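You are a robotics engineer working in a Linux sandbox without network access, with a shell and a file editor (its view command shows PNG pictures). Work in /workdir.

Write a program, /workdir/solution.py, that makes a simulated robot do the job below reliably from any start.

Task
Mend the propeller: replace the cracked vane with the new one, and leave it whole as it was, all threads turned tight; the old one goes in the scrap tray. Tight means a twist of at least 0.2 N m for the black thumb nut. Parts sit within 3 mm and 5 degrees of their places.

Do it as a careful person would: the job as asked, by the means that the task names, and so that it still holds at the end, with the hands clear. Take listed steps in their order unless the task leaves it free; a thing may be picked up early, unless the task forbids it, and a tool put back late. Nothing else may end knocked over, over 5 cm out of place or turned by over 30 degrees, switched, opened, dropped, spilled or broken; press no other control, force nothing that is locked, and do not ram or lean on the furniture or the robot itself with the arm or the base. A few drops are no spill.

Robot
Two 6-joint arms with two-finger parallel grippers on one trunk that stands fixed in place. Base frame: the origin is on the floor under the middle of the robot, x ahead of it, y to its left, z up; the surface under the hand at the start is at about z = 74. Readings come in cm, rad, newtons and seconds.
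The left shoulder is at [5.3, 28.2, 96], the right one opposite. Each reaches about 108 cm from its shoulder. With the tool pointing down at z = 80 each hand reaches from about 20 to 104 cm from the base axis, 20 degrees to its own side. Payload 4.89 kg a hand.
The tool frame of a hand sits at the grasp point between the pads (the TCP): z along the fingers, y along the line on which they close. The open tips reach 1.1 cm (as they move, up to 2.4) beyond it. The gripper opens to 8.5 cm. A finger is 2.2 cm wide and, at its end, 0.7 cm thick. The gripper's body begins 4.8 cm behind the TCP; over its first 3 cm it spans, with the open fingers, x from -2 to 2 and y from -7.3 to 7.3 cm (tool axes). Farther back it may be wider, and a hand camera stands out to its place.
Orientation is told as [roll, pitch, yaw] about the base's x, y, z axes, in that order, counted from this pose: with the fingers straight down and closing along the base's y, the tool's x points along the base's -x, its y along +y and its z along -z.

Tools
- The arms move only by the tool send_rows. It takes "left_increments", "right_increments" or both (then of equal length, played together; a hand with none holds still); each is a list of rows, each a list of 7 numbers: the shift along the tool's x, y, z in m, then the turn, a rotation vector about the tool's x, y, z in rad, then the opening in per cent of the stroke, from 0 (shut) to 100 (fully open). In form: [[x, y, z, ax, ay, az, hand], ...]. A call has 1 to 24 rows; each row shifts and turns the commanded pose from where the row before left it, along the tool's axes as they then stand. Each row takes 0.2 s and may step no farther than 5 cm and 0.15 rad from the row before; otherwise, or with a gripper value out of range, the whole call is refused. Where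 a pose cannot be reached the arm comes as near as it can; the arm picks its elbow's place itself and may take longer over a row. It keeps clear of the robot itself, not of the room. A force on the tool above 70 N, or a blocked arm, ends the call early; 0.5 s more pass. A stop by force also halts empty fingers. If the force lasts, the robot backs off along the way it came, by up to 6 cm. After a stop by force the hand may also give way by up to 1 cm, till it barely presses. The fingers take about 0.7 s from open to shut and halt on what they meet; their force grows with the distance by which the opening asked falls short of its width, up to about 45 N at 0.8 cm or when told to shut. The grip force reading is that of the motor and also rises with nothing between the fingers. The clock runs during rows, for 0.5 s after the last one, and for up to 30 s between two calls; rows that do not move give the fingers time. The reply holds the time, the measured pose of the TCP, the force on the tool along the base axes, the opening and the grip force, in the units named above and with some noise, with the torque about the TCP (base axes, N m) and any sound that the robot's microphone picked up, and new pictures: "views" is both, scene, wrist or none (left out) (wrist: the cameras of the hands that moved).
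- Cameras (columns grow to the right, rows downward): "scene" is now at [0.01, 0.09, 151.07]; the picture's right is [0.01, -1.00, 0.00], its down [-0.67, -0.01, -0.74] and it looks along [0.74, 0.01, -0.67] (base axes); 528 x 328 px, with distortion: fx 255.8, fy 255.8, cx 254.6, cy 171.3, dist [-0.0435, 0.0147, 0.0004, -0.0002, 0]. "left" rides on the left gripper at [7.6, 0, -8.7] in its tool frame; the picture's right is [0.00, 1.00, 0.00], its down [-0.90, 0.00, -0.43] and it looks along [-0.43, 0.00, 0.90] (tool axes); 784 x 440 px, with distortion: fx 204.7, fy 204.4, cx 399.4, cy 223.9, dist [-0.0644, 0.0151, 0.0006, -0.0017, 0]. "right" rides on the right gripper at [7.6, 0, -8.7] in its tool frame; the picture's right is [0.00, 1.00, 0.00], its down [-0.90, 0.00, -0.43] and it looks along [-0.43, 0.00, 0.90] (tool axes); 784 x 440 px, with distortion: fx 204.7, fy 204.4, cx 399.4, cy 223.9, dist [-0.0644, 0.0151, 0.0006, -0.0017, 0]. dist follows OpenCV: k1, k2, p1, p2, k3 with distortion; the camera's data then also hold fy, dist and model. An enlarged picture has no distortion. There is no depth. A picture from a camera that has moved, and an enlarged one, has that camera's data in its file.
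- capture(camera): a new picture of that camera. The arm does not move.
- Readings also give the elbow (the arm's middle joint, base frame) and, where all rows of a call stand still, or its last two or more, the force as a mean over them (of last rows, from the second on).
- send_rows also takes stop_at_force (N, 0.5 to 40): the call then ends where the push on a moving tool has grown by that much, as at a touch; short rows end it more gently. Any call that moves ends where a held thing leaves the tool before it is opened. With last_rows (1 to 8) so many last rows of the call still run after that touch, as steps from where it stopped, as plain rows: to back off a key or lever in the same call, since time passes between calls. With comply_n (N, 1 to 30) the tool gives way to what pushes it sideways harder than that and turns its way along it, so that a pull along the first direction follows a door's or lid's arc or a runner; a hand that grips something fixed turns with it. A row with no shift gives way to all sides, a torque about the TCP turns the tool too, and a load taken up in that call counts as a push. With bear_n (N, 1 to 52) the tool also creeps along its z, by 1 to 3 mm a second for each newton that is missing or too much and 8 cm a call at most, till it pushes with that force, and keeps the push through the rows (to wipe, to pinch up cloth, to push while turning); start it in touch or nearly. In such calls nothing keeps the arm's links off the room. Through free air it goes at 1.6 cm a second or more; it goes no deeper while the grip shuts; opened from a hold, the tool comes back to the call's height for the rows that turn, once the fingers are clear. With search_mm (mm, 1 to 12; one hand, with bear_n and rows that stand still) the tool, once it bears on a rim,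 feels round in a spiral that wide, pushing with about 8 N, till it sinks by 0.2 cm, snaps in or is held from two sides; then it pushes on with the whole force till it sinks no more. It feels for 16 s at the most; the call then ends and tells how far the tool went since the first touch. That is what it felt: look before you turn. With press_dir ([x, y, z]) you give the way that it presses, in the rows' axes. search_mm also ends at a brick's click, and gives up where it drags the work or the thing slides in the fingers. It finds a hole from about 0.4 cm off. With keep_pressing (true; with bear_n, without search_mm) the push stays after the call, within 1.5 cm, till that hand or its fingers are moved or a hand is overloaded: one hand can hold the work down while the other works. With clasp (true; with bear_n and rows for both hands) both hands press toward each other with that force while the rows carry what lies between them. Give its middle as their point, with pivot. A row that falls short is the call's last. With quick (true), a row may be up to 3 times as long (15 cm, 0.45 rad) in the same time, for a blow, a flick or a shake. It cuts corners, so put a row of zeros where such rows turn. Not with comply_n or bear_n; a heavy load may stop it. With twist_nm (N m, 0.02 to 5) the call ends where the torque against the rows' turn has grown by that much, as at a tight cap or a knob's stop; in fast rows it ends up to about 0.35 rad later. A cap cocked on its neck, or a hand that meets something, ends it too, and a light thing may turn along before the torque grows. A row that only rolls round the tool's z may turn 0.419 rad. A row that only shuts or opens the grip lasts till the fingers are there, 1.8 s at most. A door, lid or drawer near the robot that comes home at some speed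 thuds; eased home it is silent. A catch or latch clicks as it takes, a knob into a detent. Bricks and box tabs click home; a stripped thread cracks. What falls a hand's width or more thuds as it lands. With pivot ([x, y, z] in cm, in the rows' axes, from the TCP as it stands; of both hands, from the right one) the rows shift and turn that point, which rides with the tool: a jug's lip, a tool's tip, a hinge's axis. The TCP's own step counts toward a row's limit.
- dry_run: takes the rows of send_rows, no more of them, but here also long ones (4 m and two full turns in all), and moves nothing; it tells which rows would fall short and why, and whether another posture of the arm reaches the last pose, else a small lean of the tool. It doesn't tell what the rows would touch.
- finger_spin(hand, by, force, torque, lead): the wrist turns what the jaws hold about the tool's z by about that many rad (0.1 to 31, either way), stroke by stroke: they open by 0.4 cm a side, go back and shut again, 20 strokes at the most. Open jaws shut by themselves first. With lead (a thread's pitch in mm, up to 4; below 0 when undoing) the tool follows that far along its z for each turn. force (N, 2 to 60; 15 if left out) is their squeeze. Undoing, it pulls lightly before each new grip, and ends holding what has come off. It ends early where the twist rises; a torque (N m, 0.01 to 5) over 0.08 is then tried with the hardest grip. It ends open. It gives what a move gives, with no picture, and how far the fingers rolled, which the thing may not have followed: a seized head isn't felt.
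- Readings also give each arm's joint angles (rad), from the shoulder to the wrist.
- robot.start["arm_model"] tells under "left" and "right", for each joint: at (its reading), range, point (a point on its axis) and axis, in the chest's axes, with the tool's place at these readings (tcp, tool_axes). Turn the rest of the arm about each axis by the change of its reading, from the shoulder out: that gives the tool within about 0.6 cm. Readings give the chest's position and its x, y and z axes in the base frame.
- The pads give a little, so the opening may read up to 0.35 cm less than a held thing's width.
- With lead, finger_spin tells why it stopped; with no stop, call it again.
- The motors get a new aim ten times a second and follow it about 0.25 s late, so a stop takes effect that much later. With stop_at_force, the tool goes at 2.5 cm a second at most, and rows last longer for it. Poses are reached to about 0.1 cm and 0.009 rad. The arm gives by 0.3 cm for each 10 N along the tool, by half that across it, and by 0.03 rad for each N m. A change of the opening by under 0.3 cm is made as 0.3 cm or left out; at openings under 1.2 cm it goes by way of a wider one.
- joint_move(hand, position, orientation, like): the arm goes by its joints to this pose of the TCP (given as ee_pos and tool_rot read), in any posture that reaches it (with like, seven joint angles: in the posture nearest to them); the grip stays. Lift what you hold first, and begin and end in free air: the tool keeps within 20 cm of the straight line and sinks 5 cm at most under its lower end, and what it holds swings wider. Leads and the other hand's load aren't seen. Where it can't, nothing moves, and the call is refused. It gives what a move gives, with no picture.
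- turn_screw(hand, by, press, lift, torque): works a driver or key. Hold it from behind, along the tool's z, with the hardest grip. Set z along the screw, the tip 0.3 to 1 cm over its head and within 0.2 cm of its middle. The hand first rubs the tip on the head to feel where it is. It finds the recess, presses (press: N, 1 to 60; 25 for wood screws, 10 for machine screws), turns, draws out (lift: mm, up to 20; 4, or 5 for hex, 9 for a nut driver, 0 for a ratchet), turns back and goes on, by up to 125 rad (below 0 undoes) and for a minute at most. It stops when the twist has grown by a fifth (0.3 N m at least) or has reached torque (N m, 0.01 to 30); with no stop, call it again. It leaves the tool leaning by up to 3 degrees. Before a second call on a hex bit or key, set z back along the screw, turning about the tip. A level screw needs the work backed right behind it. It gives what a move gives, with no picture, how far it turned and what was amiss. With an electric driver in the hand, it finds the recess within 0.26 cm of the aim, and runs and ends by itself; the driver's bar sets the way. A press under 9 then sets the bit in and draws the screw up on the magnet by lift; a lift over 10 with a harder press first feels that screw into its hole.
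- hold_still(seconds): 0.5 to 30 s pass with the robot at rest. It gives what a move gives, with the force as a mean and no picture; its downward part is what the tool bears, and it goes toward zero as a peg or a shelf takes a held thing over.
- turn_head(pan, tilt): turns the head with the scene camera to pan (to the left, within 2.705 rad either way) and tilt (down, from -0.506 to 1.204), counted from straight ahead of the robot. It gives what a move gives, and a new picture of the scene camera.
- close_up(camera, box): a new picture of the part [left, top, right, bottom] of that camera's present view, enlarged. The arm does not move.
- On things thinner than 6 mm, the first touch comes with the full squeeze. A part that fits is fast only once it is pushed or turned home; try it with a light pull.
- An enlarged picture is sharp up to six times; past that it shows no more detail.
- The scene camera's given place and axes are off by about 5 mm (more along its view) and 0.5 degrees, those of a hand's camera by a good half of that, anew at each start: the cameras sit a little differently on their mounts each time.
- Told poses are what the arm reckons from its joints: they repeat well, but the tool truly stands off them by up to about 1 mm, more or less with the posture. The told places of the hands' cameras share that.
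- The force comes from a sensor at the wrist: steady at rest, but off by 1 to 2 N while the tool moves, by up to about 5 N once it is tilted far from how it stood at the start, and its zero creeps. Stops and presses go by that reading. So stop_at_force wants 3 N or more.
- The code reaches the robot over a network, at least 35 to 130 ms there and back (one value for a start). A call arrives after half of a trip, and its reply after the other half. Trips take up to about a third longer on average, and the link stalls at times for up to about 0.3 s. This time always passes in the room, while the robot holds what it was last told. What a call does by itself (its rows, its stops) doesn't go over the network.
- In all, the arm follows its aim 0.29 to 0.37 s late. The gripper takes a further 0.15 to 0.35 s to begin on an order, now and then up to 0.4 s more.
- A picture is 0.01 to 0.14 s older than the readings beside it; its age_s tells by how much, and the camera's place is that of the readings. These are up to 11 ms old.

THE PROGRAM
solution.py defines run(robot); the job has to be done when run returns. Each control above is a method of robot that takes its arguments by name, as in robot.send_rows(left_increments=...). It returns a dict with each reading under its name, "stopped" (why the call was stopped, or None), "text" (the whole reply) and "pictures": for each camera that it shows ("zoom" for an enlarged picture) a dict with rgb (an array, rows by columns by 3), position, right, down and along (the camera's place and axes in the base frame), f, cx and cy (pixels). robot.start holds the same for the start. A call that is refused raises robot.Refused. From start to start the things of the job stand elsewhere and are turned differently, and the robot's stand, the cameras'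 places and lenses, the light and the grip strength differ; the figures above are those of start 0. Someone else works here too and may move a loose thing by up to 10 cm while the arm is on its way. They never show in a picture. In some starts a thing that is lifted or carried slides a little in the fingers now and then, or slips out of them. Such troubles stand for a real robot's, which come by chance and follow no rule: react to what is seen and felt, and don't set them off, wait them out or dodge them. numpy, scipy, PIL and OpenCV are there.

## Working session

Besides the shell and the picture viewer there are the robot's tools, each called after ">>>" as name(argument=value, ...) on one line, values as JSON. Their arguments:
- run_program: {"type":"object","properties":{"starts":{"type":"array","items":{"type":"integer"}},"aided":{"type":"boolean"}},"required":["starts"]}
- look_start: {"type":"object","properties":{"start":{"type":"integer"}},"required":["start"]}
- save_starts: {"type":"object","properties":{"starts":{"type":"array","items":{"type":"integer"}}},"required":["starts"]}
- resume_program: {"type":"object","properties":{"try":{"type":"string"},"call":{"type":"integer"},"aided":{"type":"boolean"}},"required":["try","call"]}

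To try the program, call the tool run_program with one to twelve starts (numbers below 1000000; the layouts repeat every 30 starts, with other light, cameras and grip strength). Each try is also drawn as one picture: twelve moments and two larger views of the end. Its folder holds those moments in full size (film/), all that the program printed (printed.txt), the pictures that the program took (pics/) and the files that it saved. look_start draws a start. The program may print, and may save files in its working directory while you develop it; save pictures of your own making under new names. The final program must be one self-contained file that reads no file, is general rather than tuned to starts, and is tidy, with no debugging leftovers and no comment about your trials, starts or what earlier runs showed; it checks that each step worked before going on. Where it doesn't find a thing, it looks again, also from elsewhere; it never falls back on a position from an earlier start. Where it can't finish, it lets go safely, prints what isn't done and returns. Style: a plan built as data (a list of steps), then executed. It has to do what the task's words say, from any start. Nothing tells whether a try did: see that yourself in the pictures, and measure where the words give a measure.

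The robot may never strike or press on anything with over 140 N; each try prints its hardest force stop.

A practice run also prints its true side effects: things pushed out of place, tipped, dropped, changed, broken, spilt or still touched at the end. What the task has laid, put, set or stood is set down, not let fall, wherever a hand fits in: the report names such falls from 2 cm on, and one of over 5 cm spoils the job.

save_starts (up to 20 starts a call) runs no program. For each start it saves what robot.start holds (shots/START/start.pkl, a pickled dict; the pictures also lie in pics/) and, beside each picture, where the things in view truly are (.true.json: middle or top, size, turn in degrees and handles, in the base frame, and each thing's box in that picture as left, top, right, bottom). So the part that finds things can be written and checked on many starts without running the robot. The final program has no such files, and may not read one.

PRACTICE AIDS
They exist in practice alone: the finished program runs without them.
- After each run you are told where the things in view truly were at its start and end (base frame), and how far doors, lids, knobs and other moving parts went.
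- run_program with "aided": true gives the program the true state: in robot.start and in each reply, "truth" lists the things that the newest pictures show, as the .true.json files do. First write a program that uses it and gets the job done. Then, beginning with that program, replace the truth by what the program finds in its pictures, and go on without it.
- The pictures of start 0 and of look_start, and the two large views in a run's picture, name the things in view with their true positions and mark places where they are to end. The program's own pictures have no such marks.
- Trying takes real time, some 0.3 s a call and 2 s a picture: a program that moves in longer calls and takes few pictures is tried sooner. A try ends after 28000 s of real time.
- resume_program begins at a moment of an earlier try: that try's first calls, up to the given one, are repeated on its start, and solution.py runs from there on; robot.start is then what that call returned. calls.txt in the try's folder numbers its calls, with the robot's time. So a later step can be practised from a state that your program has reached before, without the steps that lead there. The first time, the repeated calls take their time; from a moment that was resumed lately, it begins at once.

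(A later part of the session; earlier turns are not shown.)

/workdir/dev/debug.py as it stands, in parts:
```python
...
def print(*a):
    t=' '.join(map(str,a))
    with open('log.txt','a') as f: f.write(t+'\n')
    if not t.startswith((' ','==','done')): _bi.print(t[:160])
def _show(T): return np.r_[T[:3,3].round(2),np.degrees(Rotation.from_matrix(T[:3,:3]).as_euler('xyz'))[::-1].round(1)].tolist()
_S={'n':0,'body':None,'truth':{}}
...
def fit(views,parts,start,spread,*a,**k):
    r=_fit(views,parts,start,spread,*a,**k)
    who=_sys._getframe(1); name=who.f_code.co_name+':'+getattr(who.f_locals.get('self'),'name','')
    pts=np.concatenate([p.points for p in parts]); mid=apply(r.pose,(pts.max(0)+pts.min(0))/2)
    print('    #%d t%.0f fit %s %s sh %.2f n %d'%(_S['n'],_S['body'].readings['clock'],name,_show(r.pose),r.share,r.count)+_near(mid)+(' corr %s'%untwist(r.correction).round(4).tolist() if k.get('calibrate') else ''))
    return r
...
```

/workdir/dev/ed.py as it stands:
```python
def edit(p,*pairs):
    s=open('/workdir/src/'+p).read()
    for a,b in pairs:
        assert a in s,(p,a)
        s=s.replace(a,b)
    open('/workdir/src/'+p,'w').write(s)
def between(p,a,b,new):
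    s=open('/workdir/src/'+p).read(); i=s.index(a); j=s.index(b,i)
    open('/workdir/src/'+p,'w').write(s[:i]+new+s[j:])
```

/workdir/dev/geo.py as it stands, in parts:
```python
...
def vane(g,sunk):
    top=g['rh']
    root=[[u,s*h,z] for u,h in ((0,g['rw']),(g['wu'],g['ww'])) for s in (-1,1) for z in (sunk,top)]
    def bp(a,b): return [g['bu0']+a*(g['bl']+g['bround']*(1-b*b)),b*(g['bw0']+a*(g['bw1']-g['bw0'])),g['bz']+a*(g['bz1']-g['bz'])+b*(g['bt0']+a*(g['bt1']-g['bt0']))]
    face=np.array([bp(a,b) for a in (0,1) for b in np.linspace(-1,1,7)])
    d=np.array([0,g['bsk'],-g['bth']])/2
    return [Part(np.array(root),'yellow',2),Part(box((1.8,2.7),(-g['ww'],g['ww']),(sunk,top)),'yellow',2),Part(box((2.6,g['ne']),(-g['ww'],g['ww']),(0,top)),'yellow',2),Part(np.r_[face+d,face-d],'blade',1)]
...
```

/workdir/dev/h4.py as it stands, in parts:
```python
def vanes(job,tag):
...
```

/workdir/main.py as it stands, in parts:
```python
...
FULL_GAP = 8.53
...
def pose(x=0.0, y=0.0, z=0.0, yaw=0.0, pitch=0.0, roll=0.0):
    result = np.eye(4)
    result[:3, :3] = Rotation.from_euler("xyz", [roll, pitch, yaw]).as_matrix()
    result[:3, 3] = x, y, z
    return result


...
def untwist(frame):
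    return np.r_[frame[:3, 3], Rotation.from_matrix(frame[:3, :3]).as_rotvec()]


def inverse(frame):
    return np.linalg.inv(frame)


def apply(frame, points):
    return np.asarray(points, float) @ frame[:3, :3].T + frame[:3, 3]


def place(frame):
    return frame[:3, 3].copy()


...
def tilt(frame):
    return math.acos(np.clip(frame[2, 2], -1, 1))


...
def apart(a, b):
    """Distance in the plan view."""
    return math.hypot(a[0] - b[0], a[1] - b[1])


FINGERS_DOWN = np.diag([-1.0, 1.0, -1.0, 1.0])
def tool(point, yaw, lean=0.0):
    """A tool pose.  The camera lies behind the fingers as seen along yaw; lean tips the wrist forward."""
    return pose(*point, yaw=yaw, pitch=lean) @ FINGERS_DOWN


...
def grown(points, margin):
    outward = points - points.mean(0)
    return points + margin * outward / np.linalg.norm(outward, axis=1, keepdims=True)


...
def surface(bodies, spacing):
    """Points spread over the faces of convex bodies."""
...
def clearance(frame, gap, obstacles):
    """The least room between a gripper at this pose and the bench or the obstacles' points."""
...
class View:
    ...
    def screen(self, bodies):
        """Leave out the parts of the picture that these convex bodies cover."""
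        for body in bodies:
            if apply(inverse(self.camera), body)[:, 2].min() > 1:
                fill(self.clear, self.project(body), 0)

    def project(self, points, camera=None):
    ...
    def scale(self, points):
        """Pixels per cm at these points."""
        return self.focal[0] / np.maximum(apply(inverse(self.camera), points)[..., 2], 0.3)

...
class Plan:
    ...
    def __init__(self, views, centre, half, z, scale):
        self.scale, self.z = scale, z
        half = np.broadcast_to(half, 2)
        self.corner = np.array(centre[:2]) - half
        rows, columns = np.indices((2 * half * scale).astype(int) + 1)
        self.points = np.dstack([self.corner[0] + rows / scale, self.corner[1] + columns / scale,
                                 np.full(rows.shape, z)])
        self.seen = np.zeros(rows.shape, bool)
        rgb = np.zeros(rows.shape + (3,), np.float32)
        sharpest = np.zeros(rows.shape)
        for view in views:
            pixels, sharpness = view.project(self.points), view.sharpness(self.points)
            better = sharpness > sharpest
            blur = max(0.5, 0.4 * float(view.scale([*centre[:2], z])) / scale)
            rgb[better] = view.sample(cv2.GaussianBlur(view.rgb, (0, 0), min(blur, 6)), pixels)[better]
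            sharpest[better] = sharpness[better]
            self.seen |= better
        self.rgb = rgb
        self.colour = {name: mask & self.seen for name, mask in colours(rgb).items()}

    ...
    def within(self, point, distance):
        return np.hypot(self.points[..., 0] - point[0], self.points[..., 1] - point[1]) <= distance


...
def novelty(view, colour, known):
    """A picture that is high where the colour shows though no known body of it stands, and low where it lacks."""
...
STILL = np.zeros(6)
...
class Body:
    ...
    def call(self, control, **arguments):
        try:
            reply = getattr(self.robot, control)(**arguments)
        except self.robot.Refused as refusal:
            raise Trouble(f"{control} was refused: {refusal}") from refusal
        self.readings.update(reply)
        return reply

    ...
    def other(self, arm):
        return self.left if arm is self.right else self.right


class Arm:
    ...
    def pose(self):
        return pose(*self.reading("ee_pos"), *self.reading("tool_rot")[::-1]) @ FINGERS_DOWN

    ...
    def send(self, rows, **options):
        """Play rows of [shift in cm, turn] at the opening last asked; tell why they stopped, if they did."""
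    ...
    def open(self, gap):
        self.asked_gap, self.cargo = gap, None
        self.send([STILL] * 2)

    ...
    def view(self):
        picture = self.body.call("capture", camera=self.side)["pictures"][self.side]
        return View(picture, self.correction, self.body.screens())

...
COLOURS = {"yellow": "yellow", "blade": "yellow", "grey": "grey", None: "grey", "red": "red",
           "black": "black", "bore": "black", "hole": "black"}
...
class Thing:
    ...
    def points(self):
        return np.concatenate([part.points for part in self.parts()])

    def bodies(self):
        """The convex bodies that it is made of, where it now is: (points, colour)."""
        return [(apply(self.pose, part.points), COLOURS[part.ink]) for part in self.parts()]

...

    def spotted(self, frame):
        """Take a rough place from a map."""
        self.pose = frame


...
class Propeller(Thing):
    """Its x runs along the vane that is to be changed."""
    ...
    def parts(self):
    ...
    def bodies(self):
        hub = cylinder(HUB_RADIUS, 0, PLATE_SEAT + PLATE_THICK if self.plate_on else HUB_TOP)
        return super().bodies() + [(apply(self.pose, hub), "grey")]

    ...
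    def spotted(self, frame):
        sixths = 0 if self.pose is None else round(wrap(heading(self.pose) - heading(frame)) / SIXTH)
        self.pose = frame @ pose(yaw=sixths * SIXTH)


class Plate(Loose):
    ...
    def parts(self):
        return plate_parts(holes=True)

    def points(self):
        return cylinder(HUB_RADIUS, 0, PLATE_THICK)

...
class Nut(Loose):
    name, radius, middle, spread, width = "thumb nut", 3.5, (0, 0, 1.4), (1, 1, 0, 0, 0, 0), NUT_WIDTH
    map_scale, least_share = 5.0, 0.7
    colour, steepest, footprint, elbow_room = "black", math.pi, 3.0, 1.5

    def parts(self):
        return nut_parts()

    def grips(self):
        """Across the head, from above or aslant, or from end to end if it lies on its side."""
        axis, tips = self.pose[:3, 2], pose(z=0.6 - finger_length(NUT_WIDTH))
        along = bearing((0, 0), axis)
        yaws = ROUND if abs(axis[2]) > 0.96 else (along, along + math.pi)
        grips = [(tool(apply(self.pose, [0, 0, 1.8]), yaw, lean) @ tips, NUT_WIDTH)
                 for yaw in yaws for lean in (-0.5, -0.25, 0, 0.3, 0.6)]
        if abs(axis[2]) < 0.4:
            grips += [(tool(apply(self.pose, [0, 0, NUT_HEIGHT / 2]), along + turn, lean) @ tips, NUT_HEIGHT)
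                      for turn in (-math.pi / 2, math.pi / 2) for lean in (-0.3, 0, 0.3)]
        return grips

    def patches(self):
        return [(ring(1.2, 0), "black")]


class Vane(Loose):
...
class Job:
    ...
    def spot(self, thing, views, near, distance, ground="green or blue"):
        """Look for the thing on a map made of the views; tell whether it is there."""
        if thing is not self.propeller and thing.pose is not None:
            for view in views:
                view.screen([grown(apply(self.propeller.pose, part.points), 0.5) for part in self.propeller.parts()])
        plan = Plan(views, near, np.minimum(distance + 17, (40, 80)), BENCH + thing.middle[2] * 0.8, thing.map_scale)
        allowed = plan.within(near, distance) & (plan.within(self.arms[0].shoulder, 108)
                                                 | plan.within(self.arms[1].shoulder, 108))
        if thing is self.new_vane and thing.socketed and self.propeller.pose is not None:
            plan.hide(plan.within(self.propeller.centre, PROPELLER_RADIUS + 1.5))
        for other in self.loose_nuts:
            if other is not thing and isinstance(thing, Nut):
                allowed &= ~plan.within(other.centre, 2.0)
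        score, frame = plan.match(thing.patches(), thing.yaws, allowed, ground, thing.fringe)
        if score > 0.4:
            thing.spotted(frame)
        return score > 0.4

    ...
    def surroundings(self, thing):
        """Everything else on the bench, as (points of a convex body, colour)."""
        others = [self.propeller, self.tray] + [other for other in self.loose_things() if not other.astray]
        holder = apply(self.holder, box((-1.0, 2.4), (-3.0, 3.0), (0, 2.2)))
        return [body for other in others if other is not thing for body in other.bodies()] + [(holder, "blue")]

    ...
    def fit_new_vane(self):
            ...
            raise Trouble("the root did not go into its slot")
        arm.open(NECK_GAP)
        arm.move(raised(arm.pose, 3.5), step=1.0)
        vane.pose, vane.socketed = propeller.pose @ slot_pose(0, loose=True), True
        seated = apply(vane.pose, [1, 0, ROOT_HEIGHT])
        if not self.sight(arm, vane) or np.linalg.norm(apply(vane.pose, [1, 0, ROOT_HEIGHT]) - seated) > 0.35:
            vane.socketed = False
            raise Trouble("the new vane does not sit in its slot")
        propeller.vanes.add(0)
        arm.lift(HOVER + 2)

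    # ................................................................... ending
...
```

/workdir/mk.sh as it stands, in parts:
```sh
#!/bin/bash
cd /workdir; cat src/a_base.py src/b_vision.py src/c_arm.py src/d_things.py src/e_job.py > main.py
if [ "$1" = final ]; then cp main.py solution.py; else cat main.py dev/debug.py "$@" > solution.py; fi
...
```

```bash
cd /workdir; python - <<'E'
exec(open('dev/ed.py').read())
J='e_job.py'
edit(J,("""            for view in views:
                view.screen([grown(apply(self.propeller.pose, part.points), 0.5) for part in self.propeller.parts()])
""","""            for view in views:
                view.screen([grown(points, 0.5) for points, colour in self.surroundings(thing)
                             if colour not in ("red", "blue")])
"""),
("""        for other in self.loose_nuts:
            if other is not thing and isinstance(thing, Nut):
                allowed &= ~plan.within(other.centre, 2.0)
""",""),
("        propeller.vanes.add(0)\n","        propeller.vanes.add(0)\n        vane.astray = False\n"))
edit('d_things.py',('"black", math.pi, 3.0, 1.5','"black", math.pi, 3.8, 2.2'),
("""    def spotted(self, frame):
        self.pose = frame @ (pose(z=HOLDER""","""    def spotted(self, frame):
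        if self.socketed and self.pose is not None and apart(place(frame), place(self.pose)) > 3:
            self.socketed, self.astray = False, True
        self.pose = frame @ (pose(z=HOLDER"""))
E
cat > dev/inject.py <<'E'

# ===== emulated slips =====
_INJ={'done':set(),'step':'','rng':None,'k':0}
_carry2=carry_out
def carry_out(job,step):
    _INJ['step']=step.title; _INJ['job']=job
    if _INJ['rng'] is None: _INJ['rng']=np.random.default_rng(int(abs(job.body.robot.start['right_ee_pos'][0]*1000))+SEED)
    _INJ['r']=_INJ['rng'].uniform(0,1); _INJ['on']=_INJ['rng'].uniform()<CHANCE
    if step.title==LAST: return False
    return _carry2(job,step)
_travel=Arm.travel
def _itravel(self,poses):
    key=_INJ['step']
    if self.cargo is not None and _INJ['on'] and key not in _INJ['done'] and len(poses)>4 and apart(place(poses[0]),place(poses[-1]))>5:
        th=self.cargo; hub=_INJ['job'].propeller.centre
        r=np.array([apart(apply(p@self.held,th.middle),hub) for p in poses])
        idx=np.nonzero(r<(16 if isinstance(th,Nut) else 20))[0]
        if isinstance(th,Vane) and _INJ['r']*10%1<0.25: idx=np.arange(len(poses))
        if len(idx):
            i=int(np.clip(idx[int(_INJ['r']*len(idx))],1,len(poses)-1)); _INJ['done'].add(key)
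            rows=[]
            ps=poses[:i+3]
            for k,(a,b) in enumerate(zip(ps,ps[1:])):
                row=untwist(inverse(a)@b); rows.append([*map(float,row[:3]/100),*map(float,row[3:]),0.0 if k<i-2 else 100*(th.width+0.9)/FULL_GAP])
            rows+=[[0.0]*6+[rows[-1][6]]]*2
            cut=max(0,len(rows)-20)
            for part in (rows[:cut][:24],rows[:cut][24:],rows[cut:]):
                if part: self.body.call('send_rows',**{self.side+'_increments':part})
            print('INJECT %s r=%.1f'%(th.name,r[i]))
            self.body.call('hold_still',seconds=1.0)
            self.send([STILL]*3); self.send([STILL]*3)
    return _travel(self,poses)
Arm.travel=_itravel
E
cat >> dev/debug.py <<'E'
_locate=Job.locate
_vr=Job.views_round
def _dvr(self,arm,point,radius):
    v=_vr(self,arm,point,radius); _S.setdefault('views',[]).append(v); return v
Job.views_round=_dvr
def _dlocate(self,arm,thing):
    _S['views']=[]; before=thing.pose; _S['quiet']=True; t0=_time.process_time()
    try: _locate(self,arm,thing)
    finally:
        _S['quiet']=False
        T=[t for t in _S['truth'] if t['name'][-4:]==thing.name[-4:]]
        pts=thing.points(); mid=apply(thing.pose,(pts.max(0)+pts.min(0))/2)
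        t=min(T,key=lambda t:np.linalg.norm(np.array(t['centre'])-mid)) if T else None
        print('  LOC #%d %s mid %s tilt %.0f r %.1f cpu %.0f | %s'%(_S['n'],thing.name,mid.round(1).tolist(),np.degrees(tilt(thing.pose)),apart(mid,self.propeller.centre),_time.process_time()-t0,t and (t['centre'],t['tilt'],round(float(np.linalg.norm(t['centre']-mid)),2))))
        for vs in _S['views']:
            for v in vs: v.inks={}
        _pk.dump(dict(views=[[dict(v.__dict__,rgb=v.rgb.astype(np.uint8)) for v in vs] for vs in _S['views']],kind=type(thing).__name__,name=thing.name,before=before,after=thing.pose,known=self.surroundings(thing),truth=_S['truth']),open('loc%03d.pkl'%_S['n'],'wb'))
Job.locate=_dlocate
_bg=Job.best_grip
def _dbg(self,arm,thing,obstacles):
    r=_bg(self,arm,thing,obstacles); print('  GRIP',r and (_show(r[0]@FINGERS_DOWN),r[1],round(r[2],2))); return r
Job.best_grip=_dbg
E
python - <<'E'
s=open('/workdir/dev/debug.py').read()
s=s.replace("    who=_sys._getframe(1); name=","    if _S.get('quiet'): return r\n    who=_sys._getframe(1); name=")
s=s.replace("if not t.startswith((' ','==','done'))","if not t.startswith((' ','==','done','nut '))")
open('/workdir/dev/debug.py','w').write(s)
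E
echo "SEED,CHANCE,LAST=0,1.0,'tighten nut 1'" > dev/x_par.py; ./mk.sh dev/x_par.py dev/inject.py; python -c "
import time,numpy as np
exec(open('main.py').read())
p=Propeller(); p.pose=pose(80,0,74)
t=time.time(); c=surface([b for b,_ in p.bodies()],0.25); print(len(c),time.time()-t)
t=time.time(); print(clearance(tool([88,4,77.5],0.5),3.2,c),time.time()-t)
for T in (Nut(),Plate(),Vane('x')): print(T.name,len(surface([part.points for part in T.parts() if COLOURS[part.ink] == T.colour], T.radius / 7)))
"
```

```text
18353 0.27998781204223633
-0.7074281311723851 0.005880832672119141
thumb nut 103
clamp plate 163
x 140
```

>>> run_program(starts=[11,12,14,16,18,19,20,21], aided=true)

```text
start 11: the program ran to its end; ended at 427 s after 225 calls; force stops 0; side effects: none; picture: runs/025_start11/film.png
truly, at the start (base frame, cm): propeller hub middle [78.5, 5.7, 76.3], turned -47.0 degrees; vane middle [84.5, -0.8, 75.5], turned -47.0 degrees; vane middle [87.1, 7.6, 75.5], turned 12.0 degrees; vane middle [81.2, 14.1, 75.5], turned 73.0 degrees; vane middle [72.6, 12.2, 75.5], turned 132.0 degrees; vane middle [69.9, 3.8, 75.5], turned -167.0 degrees; vane middle [81.3, -40.5, 75.4], turned 0.0 degrees; clamp plate middle [78.5, 5.7, 77.2], turned -47.0 degrees; black thumb nut middle [82.2, 4.6, 78.0], turned -47.0 degrees; black thumb nut middle [77.7, 9.4, 78.0], turned -47.0 degrees; black thumb nut middle [75.7, 3.1, 78.0], turned -47.0 degrees; cracked vane middle [75.9, -2.7, 75.5], turned -107.0 degrees; scrap tray top [83.8, 33.9, 74.4], turned -92.0 degrees; scrap tray middle [83.8, 33.9, 75.7], turned -92.0 degrees
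truly, at the end (base frame, cm): propeller hub middle [78.5, 5.7, 76.3], turned -47.0 degrees; vane middle [84.5, -0.8, 75.5], turned -47.0 degrees; vane middle [87.1, 7.6, 75.5], turned 13.0 degrees; vane middle [81.2, 14.1, 75.5], turned 73.0 degrees; vane middle [72.6, 12.2, 75.5], turned 133.0 degrees; vane middle [69.9, 3.8, 75.5], turned -167.0 degrees; vane middle [81.3, -40.5, 75.4], turned 0.0 degrees; clamp plate middle [78.5, 5.7, 77.2], turned -47.0 degrees; black thumb nut middle [71.6, -16.1, 75.1], turned 67.0 degrees; black thumb nut middle [77.7, 9.4, 78.0], turned -47.0 degrees; black thumb nut middle [75.7, 3.1, 78.0], turned -47.0 degrees; cracked vane middle [75.9, -2.7, 75.5], turned -107.0 degrees; scrap tray top [83.8, 33.9, 74.4], turned -92.0 degrees; scrap tray middle [83.8, 33.9, 75.7], turned -92.0 degrees
INJECT thumb nut r=6.2
take off nut 1: the thumb nut slipped out of the fingers
take off nut 1: how the thumb nut lies could not be made out
take off nut 1: how the thumb nut lies could not be made out
take off nut 1: the thumb nut is nowhere to be seen
take off nut 1: the thumb nut is nowhere to be seen
take off nut 1: the thumb nut is nowhere to be seen
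take off nut 1: the thumb nut is nowhere to be seen
take off nut 1: the thumb nut is nowhere to be seen
Not done: take off nut 1; take off nut 2; take off nut 3; release the propeller; take off the clamp plate; put the cracked vane in the scrap tray; fit the new v

start 12: the program ran to its end; ended at 1728 s after 921 calls; force stops 1, the hardest at 70 N; side effects: rp scrap tipped; rp nut0 on the floor; rp scrap on the floor; picture: runs/025_start12/film.png
truly, at the start (base frame, cm): propeller hub middle [84.2, 5.2, 76.3], turned -59.0 degrees; vane middle [88.8, -2.4, 75.5], turned -59.0 degrees; vane middle [93.0, 5.3, 75.5], turned 1.0 degrees; vane middle [88.5, 12.9, 75.5], turned 61.0 degrees; vane middle [79.7, 12.7, 75.5], turned 121.0 degrees; vane middle [75.4, 5.1, 75.5], turned -179.0 degrees; vane middle [86.3, -35.5, 75.4], turned 0.0 degrees; clamp plate middle [84.2, 5.2, 77.2], turned -59.0 degrees; black thumb nut middle [87.6, 3.3, 78.0], turned -59.0 degrees; black thumb nut middle [84.2, 9.0, 78.0], turned -59.0 degrees; black thumb nut middle [81.0, 3.2, 78.0], turned -59.0 degrees; cracked vane middle [80.0, -2.5, 75.5], turned -119.0 degrees; scrap tray top [83.2, 38.7, 74.4], turned -90.0 degrees; scrap tray middle [83.2, 38.7, 75.7], turned -90.0 degrees
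truly, at the end (base frame, cm): propeller hub middle [75.6, 60.5, 76.3], turned -1.0 degrees; vane middle [84.4, 60.1, 75.5], turned -3.0 degrees; vane middle [80.2, 67.9, 75.5], turned 57.0 degrees; vane middle [71.3, 68.1, 75.5], turned 120.0 degrees; vane middle [66.8, 60.6, 75.5], turned 179.0 degrees; vane middle [71.0, 52.9, 75.5], turned -121.0 degrees; vane middle [86.3, -35.5, 75.4], turned 0.0 degrees; clamp plate middle [75.5, 60.4, 77.3], turned -1.0 degrees; black thumb nut middle [72.3, 62.4, 78.0], turned 8.0 degrees; black thumb nut middle [75.5, 56.7, 78.0], turned -1.0 degrees; cracked vane middle [79.7, 52.7, 75.5], turned -63.0 degrees
INJECT thumb nut r=7.6
take off nut 1: the thumb nut slipped out of the fingers
take off nut 1: how the thumb nut lies could not be made out
take off nut 1: the thumb nut could not be laid ready
take off nut 1: the thumb nut could not be laid ready
take off nut 1: the fingers met something on their way to the thumb nut
take off nut 1: the fingers met something on their way to the thumb nut
take off nut 1: the thumb nut could not be laid ready
take off nut 1: the thumb nut could not be laid ready
Not done: take off nut 1; take off nut 2; take off nut 3; release the propeller; take off the clamp plate; put the cracked vane in the scrap tray; fit the new v

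start 14: the program ran to its end; ended at 428 s after 219 calls; force stops 0; side effects: none; picture: runs/025_start14/film.png
truly, at the start (base frame, cm): propeller hub middle [80.1, 12.6, 76.3], turned -48.0 degrees; vane middle [86.0, 6.1, 75.5], turned -48.0 degrees; vane middle [88.7, 14.5, 75.5], turned 12.0 degrees; vane middle [82.8, 21.0, 75.5], turned 72.0 degrees; vane middle [74.2, 19.1, 75.5], turned 132.0 degrees; vane middle [71.5, 10.7, 75.5], turned -168.0 degrees; vane middle [81.3, -35.5, 75.4], turned 0.0 degrees; clamp plate middle [80.1, 12.6, 77.2], turned -48.0 degrees; black thumb nut middle [83.7, 11.4, 78.0], turned -48.0 degrees; black thumb nut middle [79.3, 16.3, 78.0], turned -48.0 degrees; black thumb nut middle [77.3, 10.0, 78.0], turned -48.0 degrees; cracked vane middle [77.4, 4.2, 75.5], turned -108.0 degrees; scrap tray top [75.9, 39.0, 74.4], turned -106.0 degrees; scrap tray middle [75.9, 39.0, 75.7], turned -106.0 degrees
truly, at the end (base frame, cm): propeller hub middle [80.2, 12.5, 76.3], turned -46.0 degrees; vane middle [86.3, 6.1, 75.5], turned -46.0 degrees; vane middle [88.8, 14.6, 75.5], turned 14.0 degrees; vane middle [82.7, 20.9, 75.5], turned 74.0 degrees; vane middle [74.1, 18.8, 75.5], turned 134.0 degrees; vane middle [71.7, 10.4, 75.5], turned -166.0 degrees; vane middle [81.3, -35.5, 75.4], turned 0.0 degrees; clamp plate middle [80.2, 12.5, 77.2], turned -46.0 degrees; black thumb nut middle [93.5, 30.5, 75.1], turned 128.0 degrees; black thumb nut middle [79.3, 16.2, 78.0], turned -46.0 degrees; black thumb nut middle [77.5, 9.9, 78.0], turned -46.0 degrees; cracked vane middle [77.8, 4.0, 75.5], turned -106.0 degrees; scrap tray top [75.9, 39.0, 74.4], turned -106.0 degrees; scrap tray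 middle [75.9, 39.0, 75.7], turned -106.0 degrees
INJECT thumb nut r=5.1
take off nut 1: the thumb nut slipped out of the fingers
take off nut 1: how the thumb nut lies could not be made out
take off nut 1: how the thumb nut lies could not be made out
take off nut 1: how the thumb nut lies could not be made out
take off nut 1: how the thumb nut lies could not be made out
take off nut 1: how the thumb nut lies could not be made out
take off nut 1: how the thumb nut lies could not be made out
take off nut 1: how the thumb nut lies could not be made out
Not done: take off nut 1; take off nut 2; take off nut 3; release the propeller; take off the clamp plate; put the cracked vane in the scrap tray; fit the new v

start 16: the program ran to its end; ended at 967 s after 485 calls; force stops 0; side effects: none; picture: runs/025_start16/film.png
truly, at the start (base frame, cm): propeller hub middle [83.8, 4.6, 76.3], turned -33.0 degrees; vane middle [91.2, -0.3, 75.5], turned -33.0 degrees; vane middle [91.7, 8.5, 75.5], turned 27.0 degrees; vane middle [84.3, 13.3, 75.5], turned 87.0 degrees; vane middle [76.4, 9.4, 75.5], turned 147.0 degrees; vane middle [75.9, 0.6, 75.5], turned -153.0 degrees; vane middle [81.3, -30.5, 75.4], turned 0.0 degrees; clamp plate middle [83.8, 4.5, 77.2], turned -33.0 degrees; black thumb nut middle [87.6, 4.3, 78.0], turned -33.0 degrees; black thumb nut middle [82.1, 8.0, 78.0], turned -33.0 degrees; black thumb nut middle [81.7, 1.4, 78.0], turned -33.0 degrees; cracked vane middle [83.3, -4.2, 75.5], turned -93.0 degrees; scrap tray top [78.4, 37.2, 74.4], turned -65.0 degrees
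truly, at the end (base frame, cm): propeller hub middle [83.9, 4.6, 76.3], turned -29.0 degrees; vane middle [91.6, 0.3, 75.5], turned -29.0 degrees; vane middle [91.5, 9.1, 75.5], turned 30.0 degrees; vane middle [83.8, 13.4, 75.5], turned 91.0 degrees; vane middle [76.2, 8.9, 75.5], turned 151.0 degrees; vane middle [76.3, 0.2, 75.5], turned -150.0 degrees; vane middle [81.3, -30.5, 75.4], turned 0.0 degrees; clamp plate middle [83.9, 4.6, 77.3], turned -29.0 degrees; black thumb nut middle [91.5, 26.7, 75.1], turned 115.0 degrees; black thumb nut middle [68.3, 21.8, 75.1], turned 147.0 degrees; black thumb nut middle [82.0, 1.3, 78.0], turned -29.0 degrees; cracked vane middle [84.0, -4.2, 75.5], turned -89.0 degrees; scrap tray top [78.4, 37.2, 74.4], turned -65.0 degrees; scrap tray middle [78.4, 37.2, 75.7], turned -65.0 degrees
INJECT thumb nut r=12.8
take off nut 1: the thumb nut slipped out of the fingers
INJECT thumb nut r=13.3
take off nut 2: the thumb nut slipped out of the fingers
take off nut 2: how the thumb nut lies could not be made out
take off nut 2: how the thumb nut lies could not be made out
take off nut 2: how the thumb nut lies could not be made out
take off nut 2: how the thumb nut lies could not be made out
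take off nut 2: the fingers shut to 2.8 cm instead of 2.4
take off nut 2: the thumb nut cannot be gripped where it lies
take off nut 2: the fingers shut to 3.0 cm instead of 2.4
Not done: take off nut 2; take off nut 3; release the propeller; take off the clamp plate; put the cracked vane in the scrap tray; fit the new vane; put the cla

start 18: the program ran to its end; ended at 799 s after 402 calls; force stops 0; side effects: none; picture: runs/025_start18/film.png
truly, at the start (base frame, cm): propeller hub middle [81.1, 0.9, 76.3], turned -63.0 degrees; vane middle [85.1, -7.0, 75.5], turned -63.0 degrees; vane middle [89.9, 0.4, 75.5], turned -3.0 degrees; vane middle [85.9, 8.2, 75.5], turned 57.0 degrees; vane middle [77.1, 8.7, 75.5], turned 117.0 degrees; vane middle [72.3, 1.4, 75.5], turned 177.0 degrees; vane middle [81.3, -40.5, 75.4], turned 0.0 degrees; clamp plate middle [81.1, 0.9, 77.2], turned -63.0 degrees; black thumb nut middle [84.3, -1.2, 78.0], turned -63.0 degrees; black thumb nut middle [81.3, 4.7, 78.0], turned -63.0 degrees; black thumb nut middle [77.7, -0.8, 78.0], turned -63.0 degrees; cracked vane middle [76.3, -6.5, 75.5], turned -123.0 degrees; scrap tray top [82.0, 30.6, 74.4], turned -55.0 degrees; scrap tray middle [82.0, 30.6, 75.7], turned -55.0 degrees
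truly, at the end (base frame, cm): propeller hub middle [81.1, 1.2, 76.3], turned -62.0 degrees; vane middle [85.3, -6.5, 75.5], turned -62.0 degrees; vane middle [89.9, 0.9, 75.5], turned -2.0 degrees; vane middle [85.7, 8.7, 75.5], turned 58.0 degrees; vane middle [77.0, 8.9, 75.5], turned 118.0 degrees; vane middle [72.3, 1.4, 75.5], turned 178.0 degrees; vane middle [81.3, -40.5, 75.4], turned 0.0 degrees; clamp plate middle [81.1, 1.2, 77.3], turned -62.0 degrees; black thumb nut middle [84.4, -0.8, 78.0], turned -61.0 degrees; black thumb nut middle [90.8, 19.0, 75.1], turned 41.0 degrees; black thumb nut middle [70.3, -19.5, 75.1], turned 58.0 degrees; cracked vane middle [76.5, -6.3, 75.5], turned -122.0 degrees; scrap tray top [82.0, 30.6, 74.4], turned -55.0 degrees; scrap tray middle [82.0, 30.6, 75.7], turned -55.0 degrees
INJECT thumb nut r=14.6
take off nut 1: the thumb nut slipped out of the fingers
INJECT thumb nut r=3.9
take off nut 2: the thumb nut slipped out of the fingers
take off nut 2: how the thumb nut lies could not be made out
take off nut 2: how the thumb nut lies could not be made out
take off nut 2: how the thumb nut lies could not be made out
take off nut 2: how the thumb nut lies could not be made out
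take off nut 2: how the thumb nut lies could not be made out
take off nut 2: how the thumb nut lies could not be made out
take off nut 2: the fingers shut to 3.0 cm instead of 2.4
Not done: take off nut 2; take off nut 3; release the propeller; take off the clamp plate; put the cracked vane in the scrap tray; fit the new vane; put the cla

start 19: the program ran to its end; ended at 340 s after 178 calls; force stops 0; side effects: none; picture: runs/025_start19/film.png
truly, at the start (base frame, cm): propeller hub middle [77.3, 7.1, 76.3], turned -148.0 degrees; vane middle [69.8, 2.4, 75.5], turned -148.0 degrees; vane middle [77.6, -1.7, 75.5], turned -88.0 degrees; vane middle [85.1, 3.0, 75.5], turned -28.0 degrees; vane middle [84.7, 11.8, 75.5], turned 32.0 degrees; vane middle [76.9, 15.9, 75.5], turned 92.0 degrees; vane middle [81.3, -40.5, 75.4], turned 0.0 degrees; clamp plate middle [77.3, 7.1, 77.2], turned -148.0 degrees; black thumb nut middle [75.5, 3.7, 78.0], turned -148.0 degrees; black thumb nut middle [81.1, 7.2, 78.0], turned -148.0 degrees; black thumb nut middle [75.3, 10.3, 78.0], turned -148.0 degrees; cracked vane middle [69.5, 11.2, 75.5], turned 152.0 degrees; scrap tray top [75.3, 34.9, 74.4], turned -63.0 degrees; scrap tray middle [75.3, 34.9, 75.7], turned -63.0 degrees
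truly, at the end (base frame, cm): propeller hub middle [77.3, 7.1, 76.3], turned -148.0 degrees; vane middle [69.9, 2.3, 75.5], turned -148.0 degrees; vane middle [77.7, -1.7, 75.5], turned -88.0 degrees; vane middle [85.1, 3.0, 75.5], turned -28.0 degrees; vane middle [84.7, 11.8, 75.5], turned 32.0 degrees; vane middle [76.9, 15.9, 75.5], turned 92.0 degrees; vane middle [81.3, -40.5, 75.4], turned 0.0 degrees; clamp plate middle [77.3, 7.1, 77.2], turned -148.0 degrees; black thumb nut middle [75.5, 3.7, 78.0], turned -148.0 degrees; black thumb nut middle [98.3, 6.8, 75.1], turned 3.0 degrees; black thumb nut middle [75.3, 10.3, 78.0], turned -148.0 degrees; cracked vane middle [69.5, 11.1, 75.5], turned 152.0 degrees; scrap tray top [75.3, 34.9, 74.4], turned -63.0 degrees; scrap tray middle [75.3, 34.9, 75.7], turned -63.0 degrees
INJECT thumb nut r=6.0
take off nut 1: the thumb nut slipped out of the fingers
take off nut 1: how the thumb nut lies could not be made out
take off nut 1: how the thumb nut lies could not be made out
take off nut 1: how the thumb nut lies could not be made out
take off nut 1: how the thumb nut lies could not be made out
take off nut 1: how the thumb nut lies could not be made out
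take off nut 1: how the thumb nut lies could not be made out
take off nut 1: how the thumb nut lies could not be made out
Not done: take off nut 1; take off nut 2; take off nut 3; release the propeller; take off the clamp plate; put the cracked vane in the scrap tray; fit the new v

start 20: the program ran to its end; ended at 1212 s after 592 calls; force stops 0; side effects: none; picture: runs/025_start20/film.png
truly, at the start (base frame, cm): propeller hub middle [79.9, 0.7, 76.3], turned -137.0 degrees; vane middle [73.4, -5.3, 75.5], turned -137.0 degrees; vane middle [81.8, -7.9, 75.5], turned -77.0 degrees; vane middle [88.3, -1.9, 75.5], turned -17.0 degrees; vane middle [86.3, 6.6, 75.5], turned 43.0 degrees; vane middle [77.9, 9.2, 75.5], turned 103.0 degrees; vane middle [81.3, -40.5, 75.4], turned 0.0 degrees; clamp plate middle [79.9, 0.7, 77.2], turned -137.0 degrees; black thumb nut middle [78.7, -3.0, 78.0], turned -137.0 degrees; black thumb nut middle [83.6, 1.5, 78.0], turned -137.0 degrees; black thumb nut middle [77.3, 3.4, 78.0], turned -137.0 degrees; cracked vane middle [71.5, 3.3, 75.5], turned 163.0 degrees; scrap tray top [76.6, 33.3, 74.4], turned -97.0 degrees; scrap tray middle [76.6, 33.3, 75.7], turned -97.0 degrees
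truly, at the end (base frame, cm): propeller hub middle [79.9, 0.6, 76.3], turned -137.0 degrees; vane middle [73.4, -5.3, 75.5], turned -137.0 degrees; vane middle [81.8, -8.0, 75.5], turned -77.0 degrees; vane middle [88.3, -2.0, 75.5], turned -17.0 degrees; vane middle [86.3, 6.6, 75.5], turned 43.0 degrees; vane middle [77.9, 9.2, 75.5], turned 103.0 degrees; vane middle [81.3, -40.5, 75.4], turned 0.0 degrees; clamp plate middle [79.9, 0.6, 77.2], turned -137.0 degrees; black thumb nut middle [78.7, -3.0, 78.0], turned -137.0 degrees; black thumb nut middle [90.9, 21.1, 75.1], turned -122.0 degrees; black thumb nut middle [77.3, 3.4, 78.0], turned -137.0 degrees; cracked vane middle [71.5, 3.2, 75.5], turned 163.0 degrees; scrap tray top [76.6, 33.3, 74.4], turned -97.0 degrees; scrap tray middle [76.6, 33.3, 75.7], turned -97.0 degrees
INJECT thumb nut r=3.8
take off nut 1: the thumb nut slipped out of the fingers
take off nut 1: the thumb nut could not be laid ready
take off nut 1: the thumb nut could not be laid ready
take off nut 1: the fingers shut to 3.0 cm instead of 2.4
take off nut 1: the thumb nut cannot be gripped where it lies
take off nut 1: the fingers shut to 2.9 cm instead of 2.4
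take off nut 1: the thumb nut cannot be gripped where it lies
take off nut 1: the thumb nut cannot be gripped where it lies
Not done: take off nut 1; take off nut 2; take off nut 3; release the propeller; take off the clamp plate; put the cracked vane in the scrap tray; fit the new v

start 21: the program ran to its end; ended at 342 s after 177 calls; force stops 0; side effects: none; picture: runs/025_start21/film.png
truly, at the start (base frame, cm): propeller hub middle [90.5, -19.1, 76.3], turned -104.0 degrees; vane middle [88.4, -27.6, 75.5], turned -104.0 degrees; vane middle [96.9, -25.2, 75.5], turned -44.0 degrees; vane middle [99.0, -16.7, 75.5], turned 16.0 degrees; vane middle [92.7, -10.6, 75.5], turned 76.0 degrees; vane middle [84.2, -13.0, 75.5], turned 136.0 degrees; vane middle [86.3, -40.5, 75.4], turned 0.0 degrees; clamp plate middle [90.5, -19.1, 77.2], turned -104.0 degrees; black thumb nut middle [91.6, -22.7, 78.0], turned -104.0 degrees; black thumb nut middle [86.8, -18.2, 78.0], turned -104.0 degrees; cracked vane middle [82.1, -21.5, 75.5], turned -164.0 degrees; scrap tray top [92.7, 14.0, 74.4], turned 169.0 degrees; scrap tray middle [92.7, 14.0, 75.7], turned 169.0 degrees
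truly, at the end (base frame, cm): propeller hub middle [90.6, -19.2, 76.3], turned -103.0 degrees; vane middle [88.7, -27.8, 75.5], turned -103.0 degrees; vane middle [97.0, -25.2, 75.5], turned -43.0 degrees; vane middle [99.0, -16.6, 75.5], turned 17.0 degrees; vane middle [92.5, -10.6, 75.5], turned 77.0 degrees; vane middle [84.1, -13.2, 75.5], turned 137.0 degrees; vane middle [86.3, -40.5, 75.4], turned 0.0 degrees; clamp plate middle [90.6, -19.2, 77.2], turned -103.0 degrees; black thumb nut middle [91.7, -22.8, 78.0], turned -103.0 degrees; black thumb nut middle [84.9, -27.9, 75.1], turned -20.0 degrees; black thumb nut middle [86.9, -18.4, 78.0], turned -103.0 degrees; cracked vane middle [82.2, -21.8, 75.5], turned -163.0 degrees; scrap tray top [92.7, 14.0, 74.4], turned 169.0 degrees
INJECT thumb nut r=9.3
take off nut 1: the thumb nut slipped out of the fingers
take off nut 1: how the thumb nut lies could not be made out
take off nut 1: how the thumb nut lies could not be made out
take off nut 1: how the thumb nut lies could not be made out
take off nut 1: how the thumb nut lies could not be made out
take off nut 1: how the thumb nut lies could not be made out
take off nut 1: how the thumb nut lies could not be made out
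take off nut 1: how the thumb nut lies could not be made out
Not done: take off nut 1; take off nut 2; take off nut 3; release the propeller; take off the clamp plate; put the cracked vane in the scrap tray; fit the new v
```

```bash
cd /workdir; for s in 11 12 14 16 18 19 20 21; do echo == $s; grep "LOC\|GRIP\|INJECT" runs/025_start$s/log.txt | head -7 | cut -c1-150; done
```

```text
== 11
INJECT thumb nut r=6.2
  LOC #86 thumb nut mid [83.4, 6.7, 78.1] tilt 0 r 5.0 cpu 6 | ([83.4, 6.8, 78.1], 0, 0.1)
  GRIP ([83.38, 6.71, 80.58, 90.0, 0.0, 0.0], 2.44, 0.6)
  LOC #113 thumb nut mid [71.9, -15.9, 76.3] tilt 153 r 22.3 cpu 6 | ([72.1, -16.0, 75.1], 0, 1.2)
  GRIP ([72.08, -16.06, 77.5, -40.8, 0.0, 0.0], 2.44, 0.6)
  LOC #138 thumb nut mid [62.0, -6.4, 78.9] tilt 13 r 20.4 cpu 4 | ([71.6, -16.1, 75.1], 73, 14.13)
  LOC #153 thumb nut mid [52.7, 1.5, 78.9] tilt 19 r 26.1 cpu 4 | ([75.7, 3.1, 78.0], 0, 23.09)
== 12
INJECT thumb nut r=7.6
  LOC #85 thumb nut mid [95.4, 7.6, 75.7] tilt 106 r 11.7 cpu 5 | ([95.5, 7.6, 75.2], 90, 0.49)
  LOC #100 thumb nut mid [84.0, 9.0, 78.1] tilt 0 r 3.8 cpu 6 | ([84.1, 9.0, 78.0], 0, 0.14)
  GRIP ([83.99, 9.04, 80.59, 90.0, 0.0, 0.0], 2.44, np.float64(0.33))
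  LOC #128 thumb nut mid [75.6, 26.0, 78.1] tilt 0 r 22.5 cpu 5 | ([75.7, 26.0, 78.0], 0, 0.12)
  GRIP ([75.6, 26.05, 80.57, 105.0, 0.0, 0.0], 2.44, 0.6)
  LOC #156 thumb nut mid [75.5, 55.6, 78.1] tilt 0 r 51.1 cpu 5 | ([75.6, 55.6, 78.0], 0, 0.12)
== 14
INJECT thumb nut r=5.1
  LOC #86 thumb nut mid [83.8, 11.4, 78.7] tilt 0 r 3.8 cpu 5 | ([83.8, 11.4, 78.6], 0, 0.07)
  GRIP ([83.83, 11.35, 81.17, 90.0, 0.0, 0.0], 2.44, 0.6)
  LOC #114 thumb nut mid [93.9, 30.2, 75.1] tilt 0 r 22.4 cpu 4 | ([93.5, 30.5, 75.1], 0, 0.53)
  LOC #131 thumb nut mid [93.9, 30.2, 75.1] tilt 0 r 22.4 cpu 4 | ([93.5, 30.5, 75.1], 0, 0.53)
  LOC #148 thumb nut mid [93.9, 30.2, 75.1] tilt 0 r 22.4 cpu 5 | ([93.5, 30.5, 75.1], 0, 0.53)
  LOC #165 thumb nut mid [93.9, 30.2, 75.1] tilt 0 r 22.4 cpu 4 | ([93.5, 30.5, 75.1], 0, 0.53)
== 16
INJECT thumb nut r=12.8
  LOC #85 thumb nut mid [90.1, 13.3, 75.8] tilt 160 r 10.8 cpu 5 | ([90.2, 13.1, 75.1], 0, 0.68)
  GRIP ([90.24, 13.07, 76.95, 113.7, 0.0, 0.0], 2.44, np.float64(0.36))
  LOC #112 thumb nut mid [92.0, 25.9, 75.2] tilt 72 r 22.9 cpu 5 | ([92.0, 25.8, 75.1], 73, 0.11)
  GRIP ([91.45, 26.84, 77.17, -61.6, -14.3, 0.0], 2.44, np.float64(0.56))
  LOC #139 thumb nut mid [91.5, 26.7, 75.2] tilt 1 r 23.3 cpu 6 | ([91.5, 26.7, 75.1], 0, 0.09)
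INJECT thumb nut r=13.3
== 18
INJECT thumb nut r=14.6
  LOC #85 thumb nut mid [94.6, 7.0, 75.2] tilt 87 r 14.6 cpu 6 | ([94.6, 6.9, 75.2], 90, 0.07)
  GRIP ([93.61, 7.57, 77.01, -32.4, -14.3, -0.0], 2.44, np.float64(0.41))
  LOC #112 thumb nut mid [90.8, 19.1, 75.2] tilt 0 r 20.5 cpu 5 | ([90.8, 19.0, 75.1], 0, 0.11)
INJECT thumb nut r=3.9
  LOC #166 thumb nut mid [77.6, -0.6, 79.0] tilt 115 r 3.9 cpu 6 | ([77.8, -0.7, 78.6], 0, 0.42)
  GRIP ([77.79, -0.63, 80.46, -25.0, -14.3, 0.0], 2.44, np.float64(0.07))
== 19
INJECT thumb nut r=6.0
  LOC #86 thumb nut mid [74.9, 10.8, 76.5] tilt 15 r 4.5 cpu 5 | ([75.3, 10.3, 78.0], 0, 1.68)
  LOC #101 thumb nut mid [75.2, 11.2, 76.6] tilt 8 r 4.7 cpu 6 | ([75.3, 10.3, 78.0], 0, 1.67)
  LOC #116 thumb nut mid [75.2, 11.3, 76.7] tilt 13 r 4.7 cpu 6 | ([75.3, 10.3, 78.0], 0, 1.67)
  LOC #131 thumb nut mid [75.2, 11.2, 76.6] tilt 8 r 4.7 cpu 6 | ([75.3, 10.3, 78.0], 0, 1.68)
  LOC #146 thumb nut mid [63.5, 16.7, 78.9] tilt 19 r 16.8 cpu 4 | ([75.3, 10.3, 78.0], 0, 13.42)
  LOC #161 thumb nut mid [76.1, 11.6, 75.3] tilt 51 r 4.8 cpu 5 | ([75.3, 10.3, 78.0], 0, 3.11)
== 20
INJECT thumb nut r=3.8
  LOC #85 thumb nut mid [83.6, 1.4, 78.6] tilt 0 r 3.9 cpu 5 | ([83.6, 1.4, 78.6], 0, 0.05)
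  GRIP ([83.62, 1.41, 81.16, 90.0, 0.0, 0.0], 2.44, 0.6)
  LOC #111 thumb nut mid [91.4, 19.9, 75.9] tilt 164 r 22.8 cpu 5 | ([91.5, 20.0, 75.1], 0, 0.77)
  GRIP ([91.55, 20.05, 77.04, -165.0, 0.0, 0.0], 2.44, 0.6)
  LOC #139 thumb nut mid [91.5, 19.7, 75.2] tilt 73 r 22.1 cpu 5 | ([91.4, 19.7, 75.1], 73, 0.09)
  GRIP ([90.62, 18.98, 77.13, 39.3, -14.3, -0.0], 2.44, np.float64(0.53))
== 21
INJECT thumb nut r=9.3
  LOC #85 thumb nut mid [84.8, -27.8, 75.2] tilt 2 r 10.4 cpu 5 | ([84.9, -27.9, 75.1], 180, 0.1)
  LOC #100 thumb nut mid [84.8, -27.7, 75.1] tilt 1 r 10.3 cpu 5 | ([84.9, -27.9, 75.1], 180, 0.19)
  LOC #115 thumb nut mid [84.8, -27.8, 75.2] tilt 9 r 10.4 cpu 6 | ([84.9, -27.9, 75.1], 180, 0.16)
  LOC #130 thumb nut mid [84.9, -27.7, 75.2] tilt 2 r 10.2 cpu 5 | ([84.9, -27.9, 75.1], 180, 0.23)
  LOC #145 thumb nut mid [84.9, -27.6, 75.2] tilt 2 r 10.2 cpu 6 | ([84.9, -27.9, 75.1], 180, 0.27)
  LOC #160 thumb nut mid [84.9, -27.6, 75.1] tilt 2 r 10.2 cpu 5 | ([84.9, -27.9, 75.1], 180, 0.26)
```

```bash
cd /workdir; cat > dev/loc.py <<'E'
import pickle,sys,glob,time
exec(open('/workdir/main.py').read())
def load(f):
    d=pickle.load(open(f,'rb')); R=[]
    for vs in d['views']:
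        r=[]
        for v in vs:
            o=object.__new__(View); o.__dict__.update(v); o.rgb=o.rgb.astype(np.float32); r.append(o)
        R.append(r)
    d['views']=R
    th={'Nut':Nut,'Plate':Plate}[d['kind']]() if d['kind']!='Vane' else Vane(d['name'])
    th.socketed=False; th.pose=d['before']; d['thing']=th
    return d
def crop(v,p,r,img=None,n=200):
    c=v.project(np.array(p)); h=r*float(v.scale(np.array(p)))
    M=np.array([[n/2/h,0,n/2-c[0]*n/2/h],[0,n/2/h,n/2-c[1]*n/2/h]])
    return cv2.warpAffine((v.rgb if img is None else img).astype(np.uint8),M,(n,n))
def draw(v,parts,frame,col=(0,255,255)):
    im=v.rgb.astype(np.uint8).copy()
    for p in parts:
        cv2.polylines(im,[cv2.convexHull(np.round(v.project(apply(frame,p.points))).astype(np.int32))],True,col,1)
    return im
E
cat > dev/t8.py <<'E'
exec(open('/workdir/dev/loc.py').read())
rows=[]
for s in (11,12,14,16,18,19,20,21):
    fs=sorted(glob.glob(f'runs/025_start{s}/loc*.pkl'))
    d=load(fs[0] if s not in (16,18) else fs[3]); th=d['thing']
    T=[t for t in d['truth'] if 'nut' in t['name']]; t=min(T,key=lambda t:t['centre'][2]); print(s,t['centre'],t['tilt'])
    row=[crop(v,t['centre'],3.5,n=170) for v in d['views'][0]]
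    row+=[crop(v,t['centre'],3.5,np.dstack([127+127*novelty(v,'black',d['known'])]*3),n=170) for v in d['views'][0]]
    row+=[crop(v,t['centre'],3.5,draw(v,th.parts(),d['after']),n=170) for v in d['views'][-1]]
    rows.append(np.hstack(row))
cv2.imwrite('/tmp/m.png',np.vstack(rows)[...,::-1])
E
python dev/t8.py
```

```text
11 [77.7, 9.4, 78.0] 0
12 [95.5, 7.6, 75.2] 90
14 [79.2, 16.2, 78.0] 0
16 [91.5, 26.7, 75.1] 0
18 [90.8, 19.0, 75.1] 0
19 [98.3, 6.8, 75.1] 73
20 [78.7, -3.0, 78.0] 0
21 [84.9, -27.9, 75.1] 180
```

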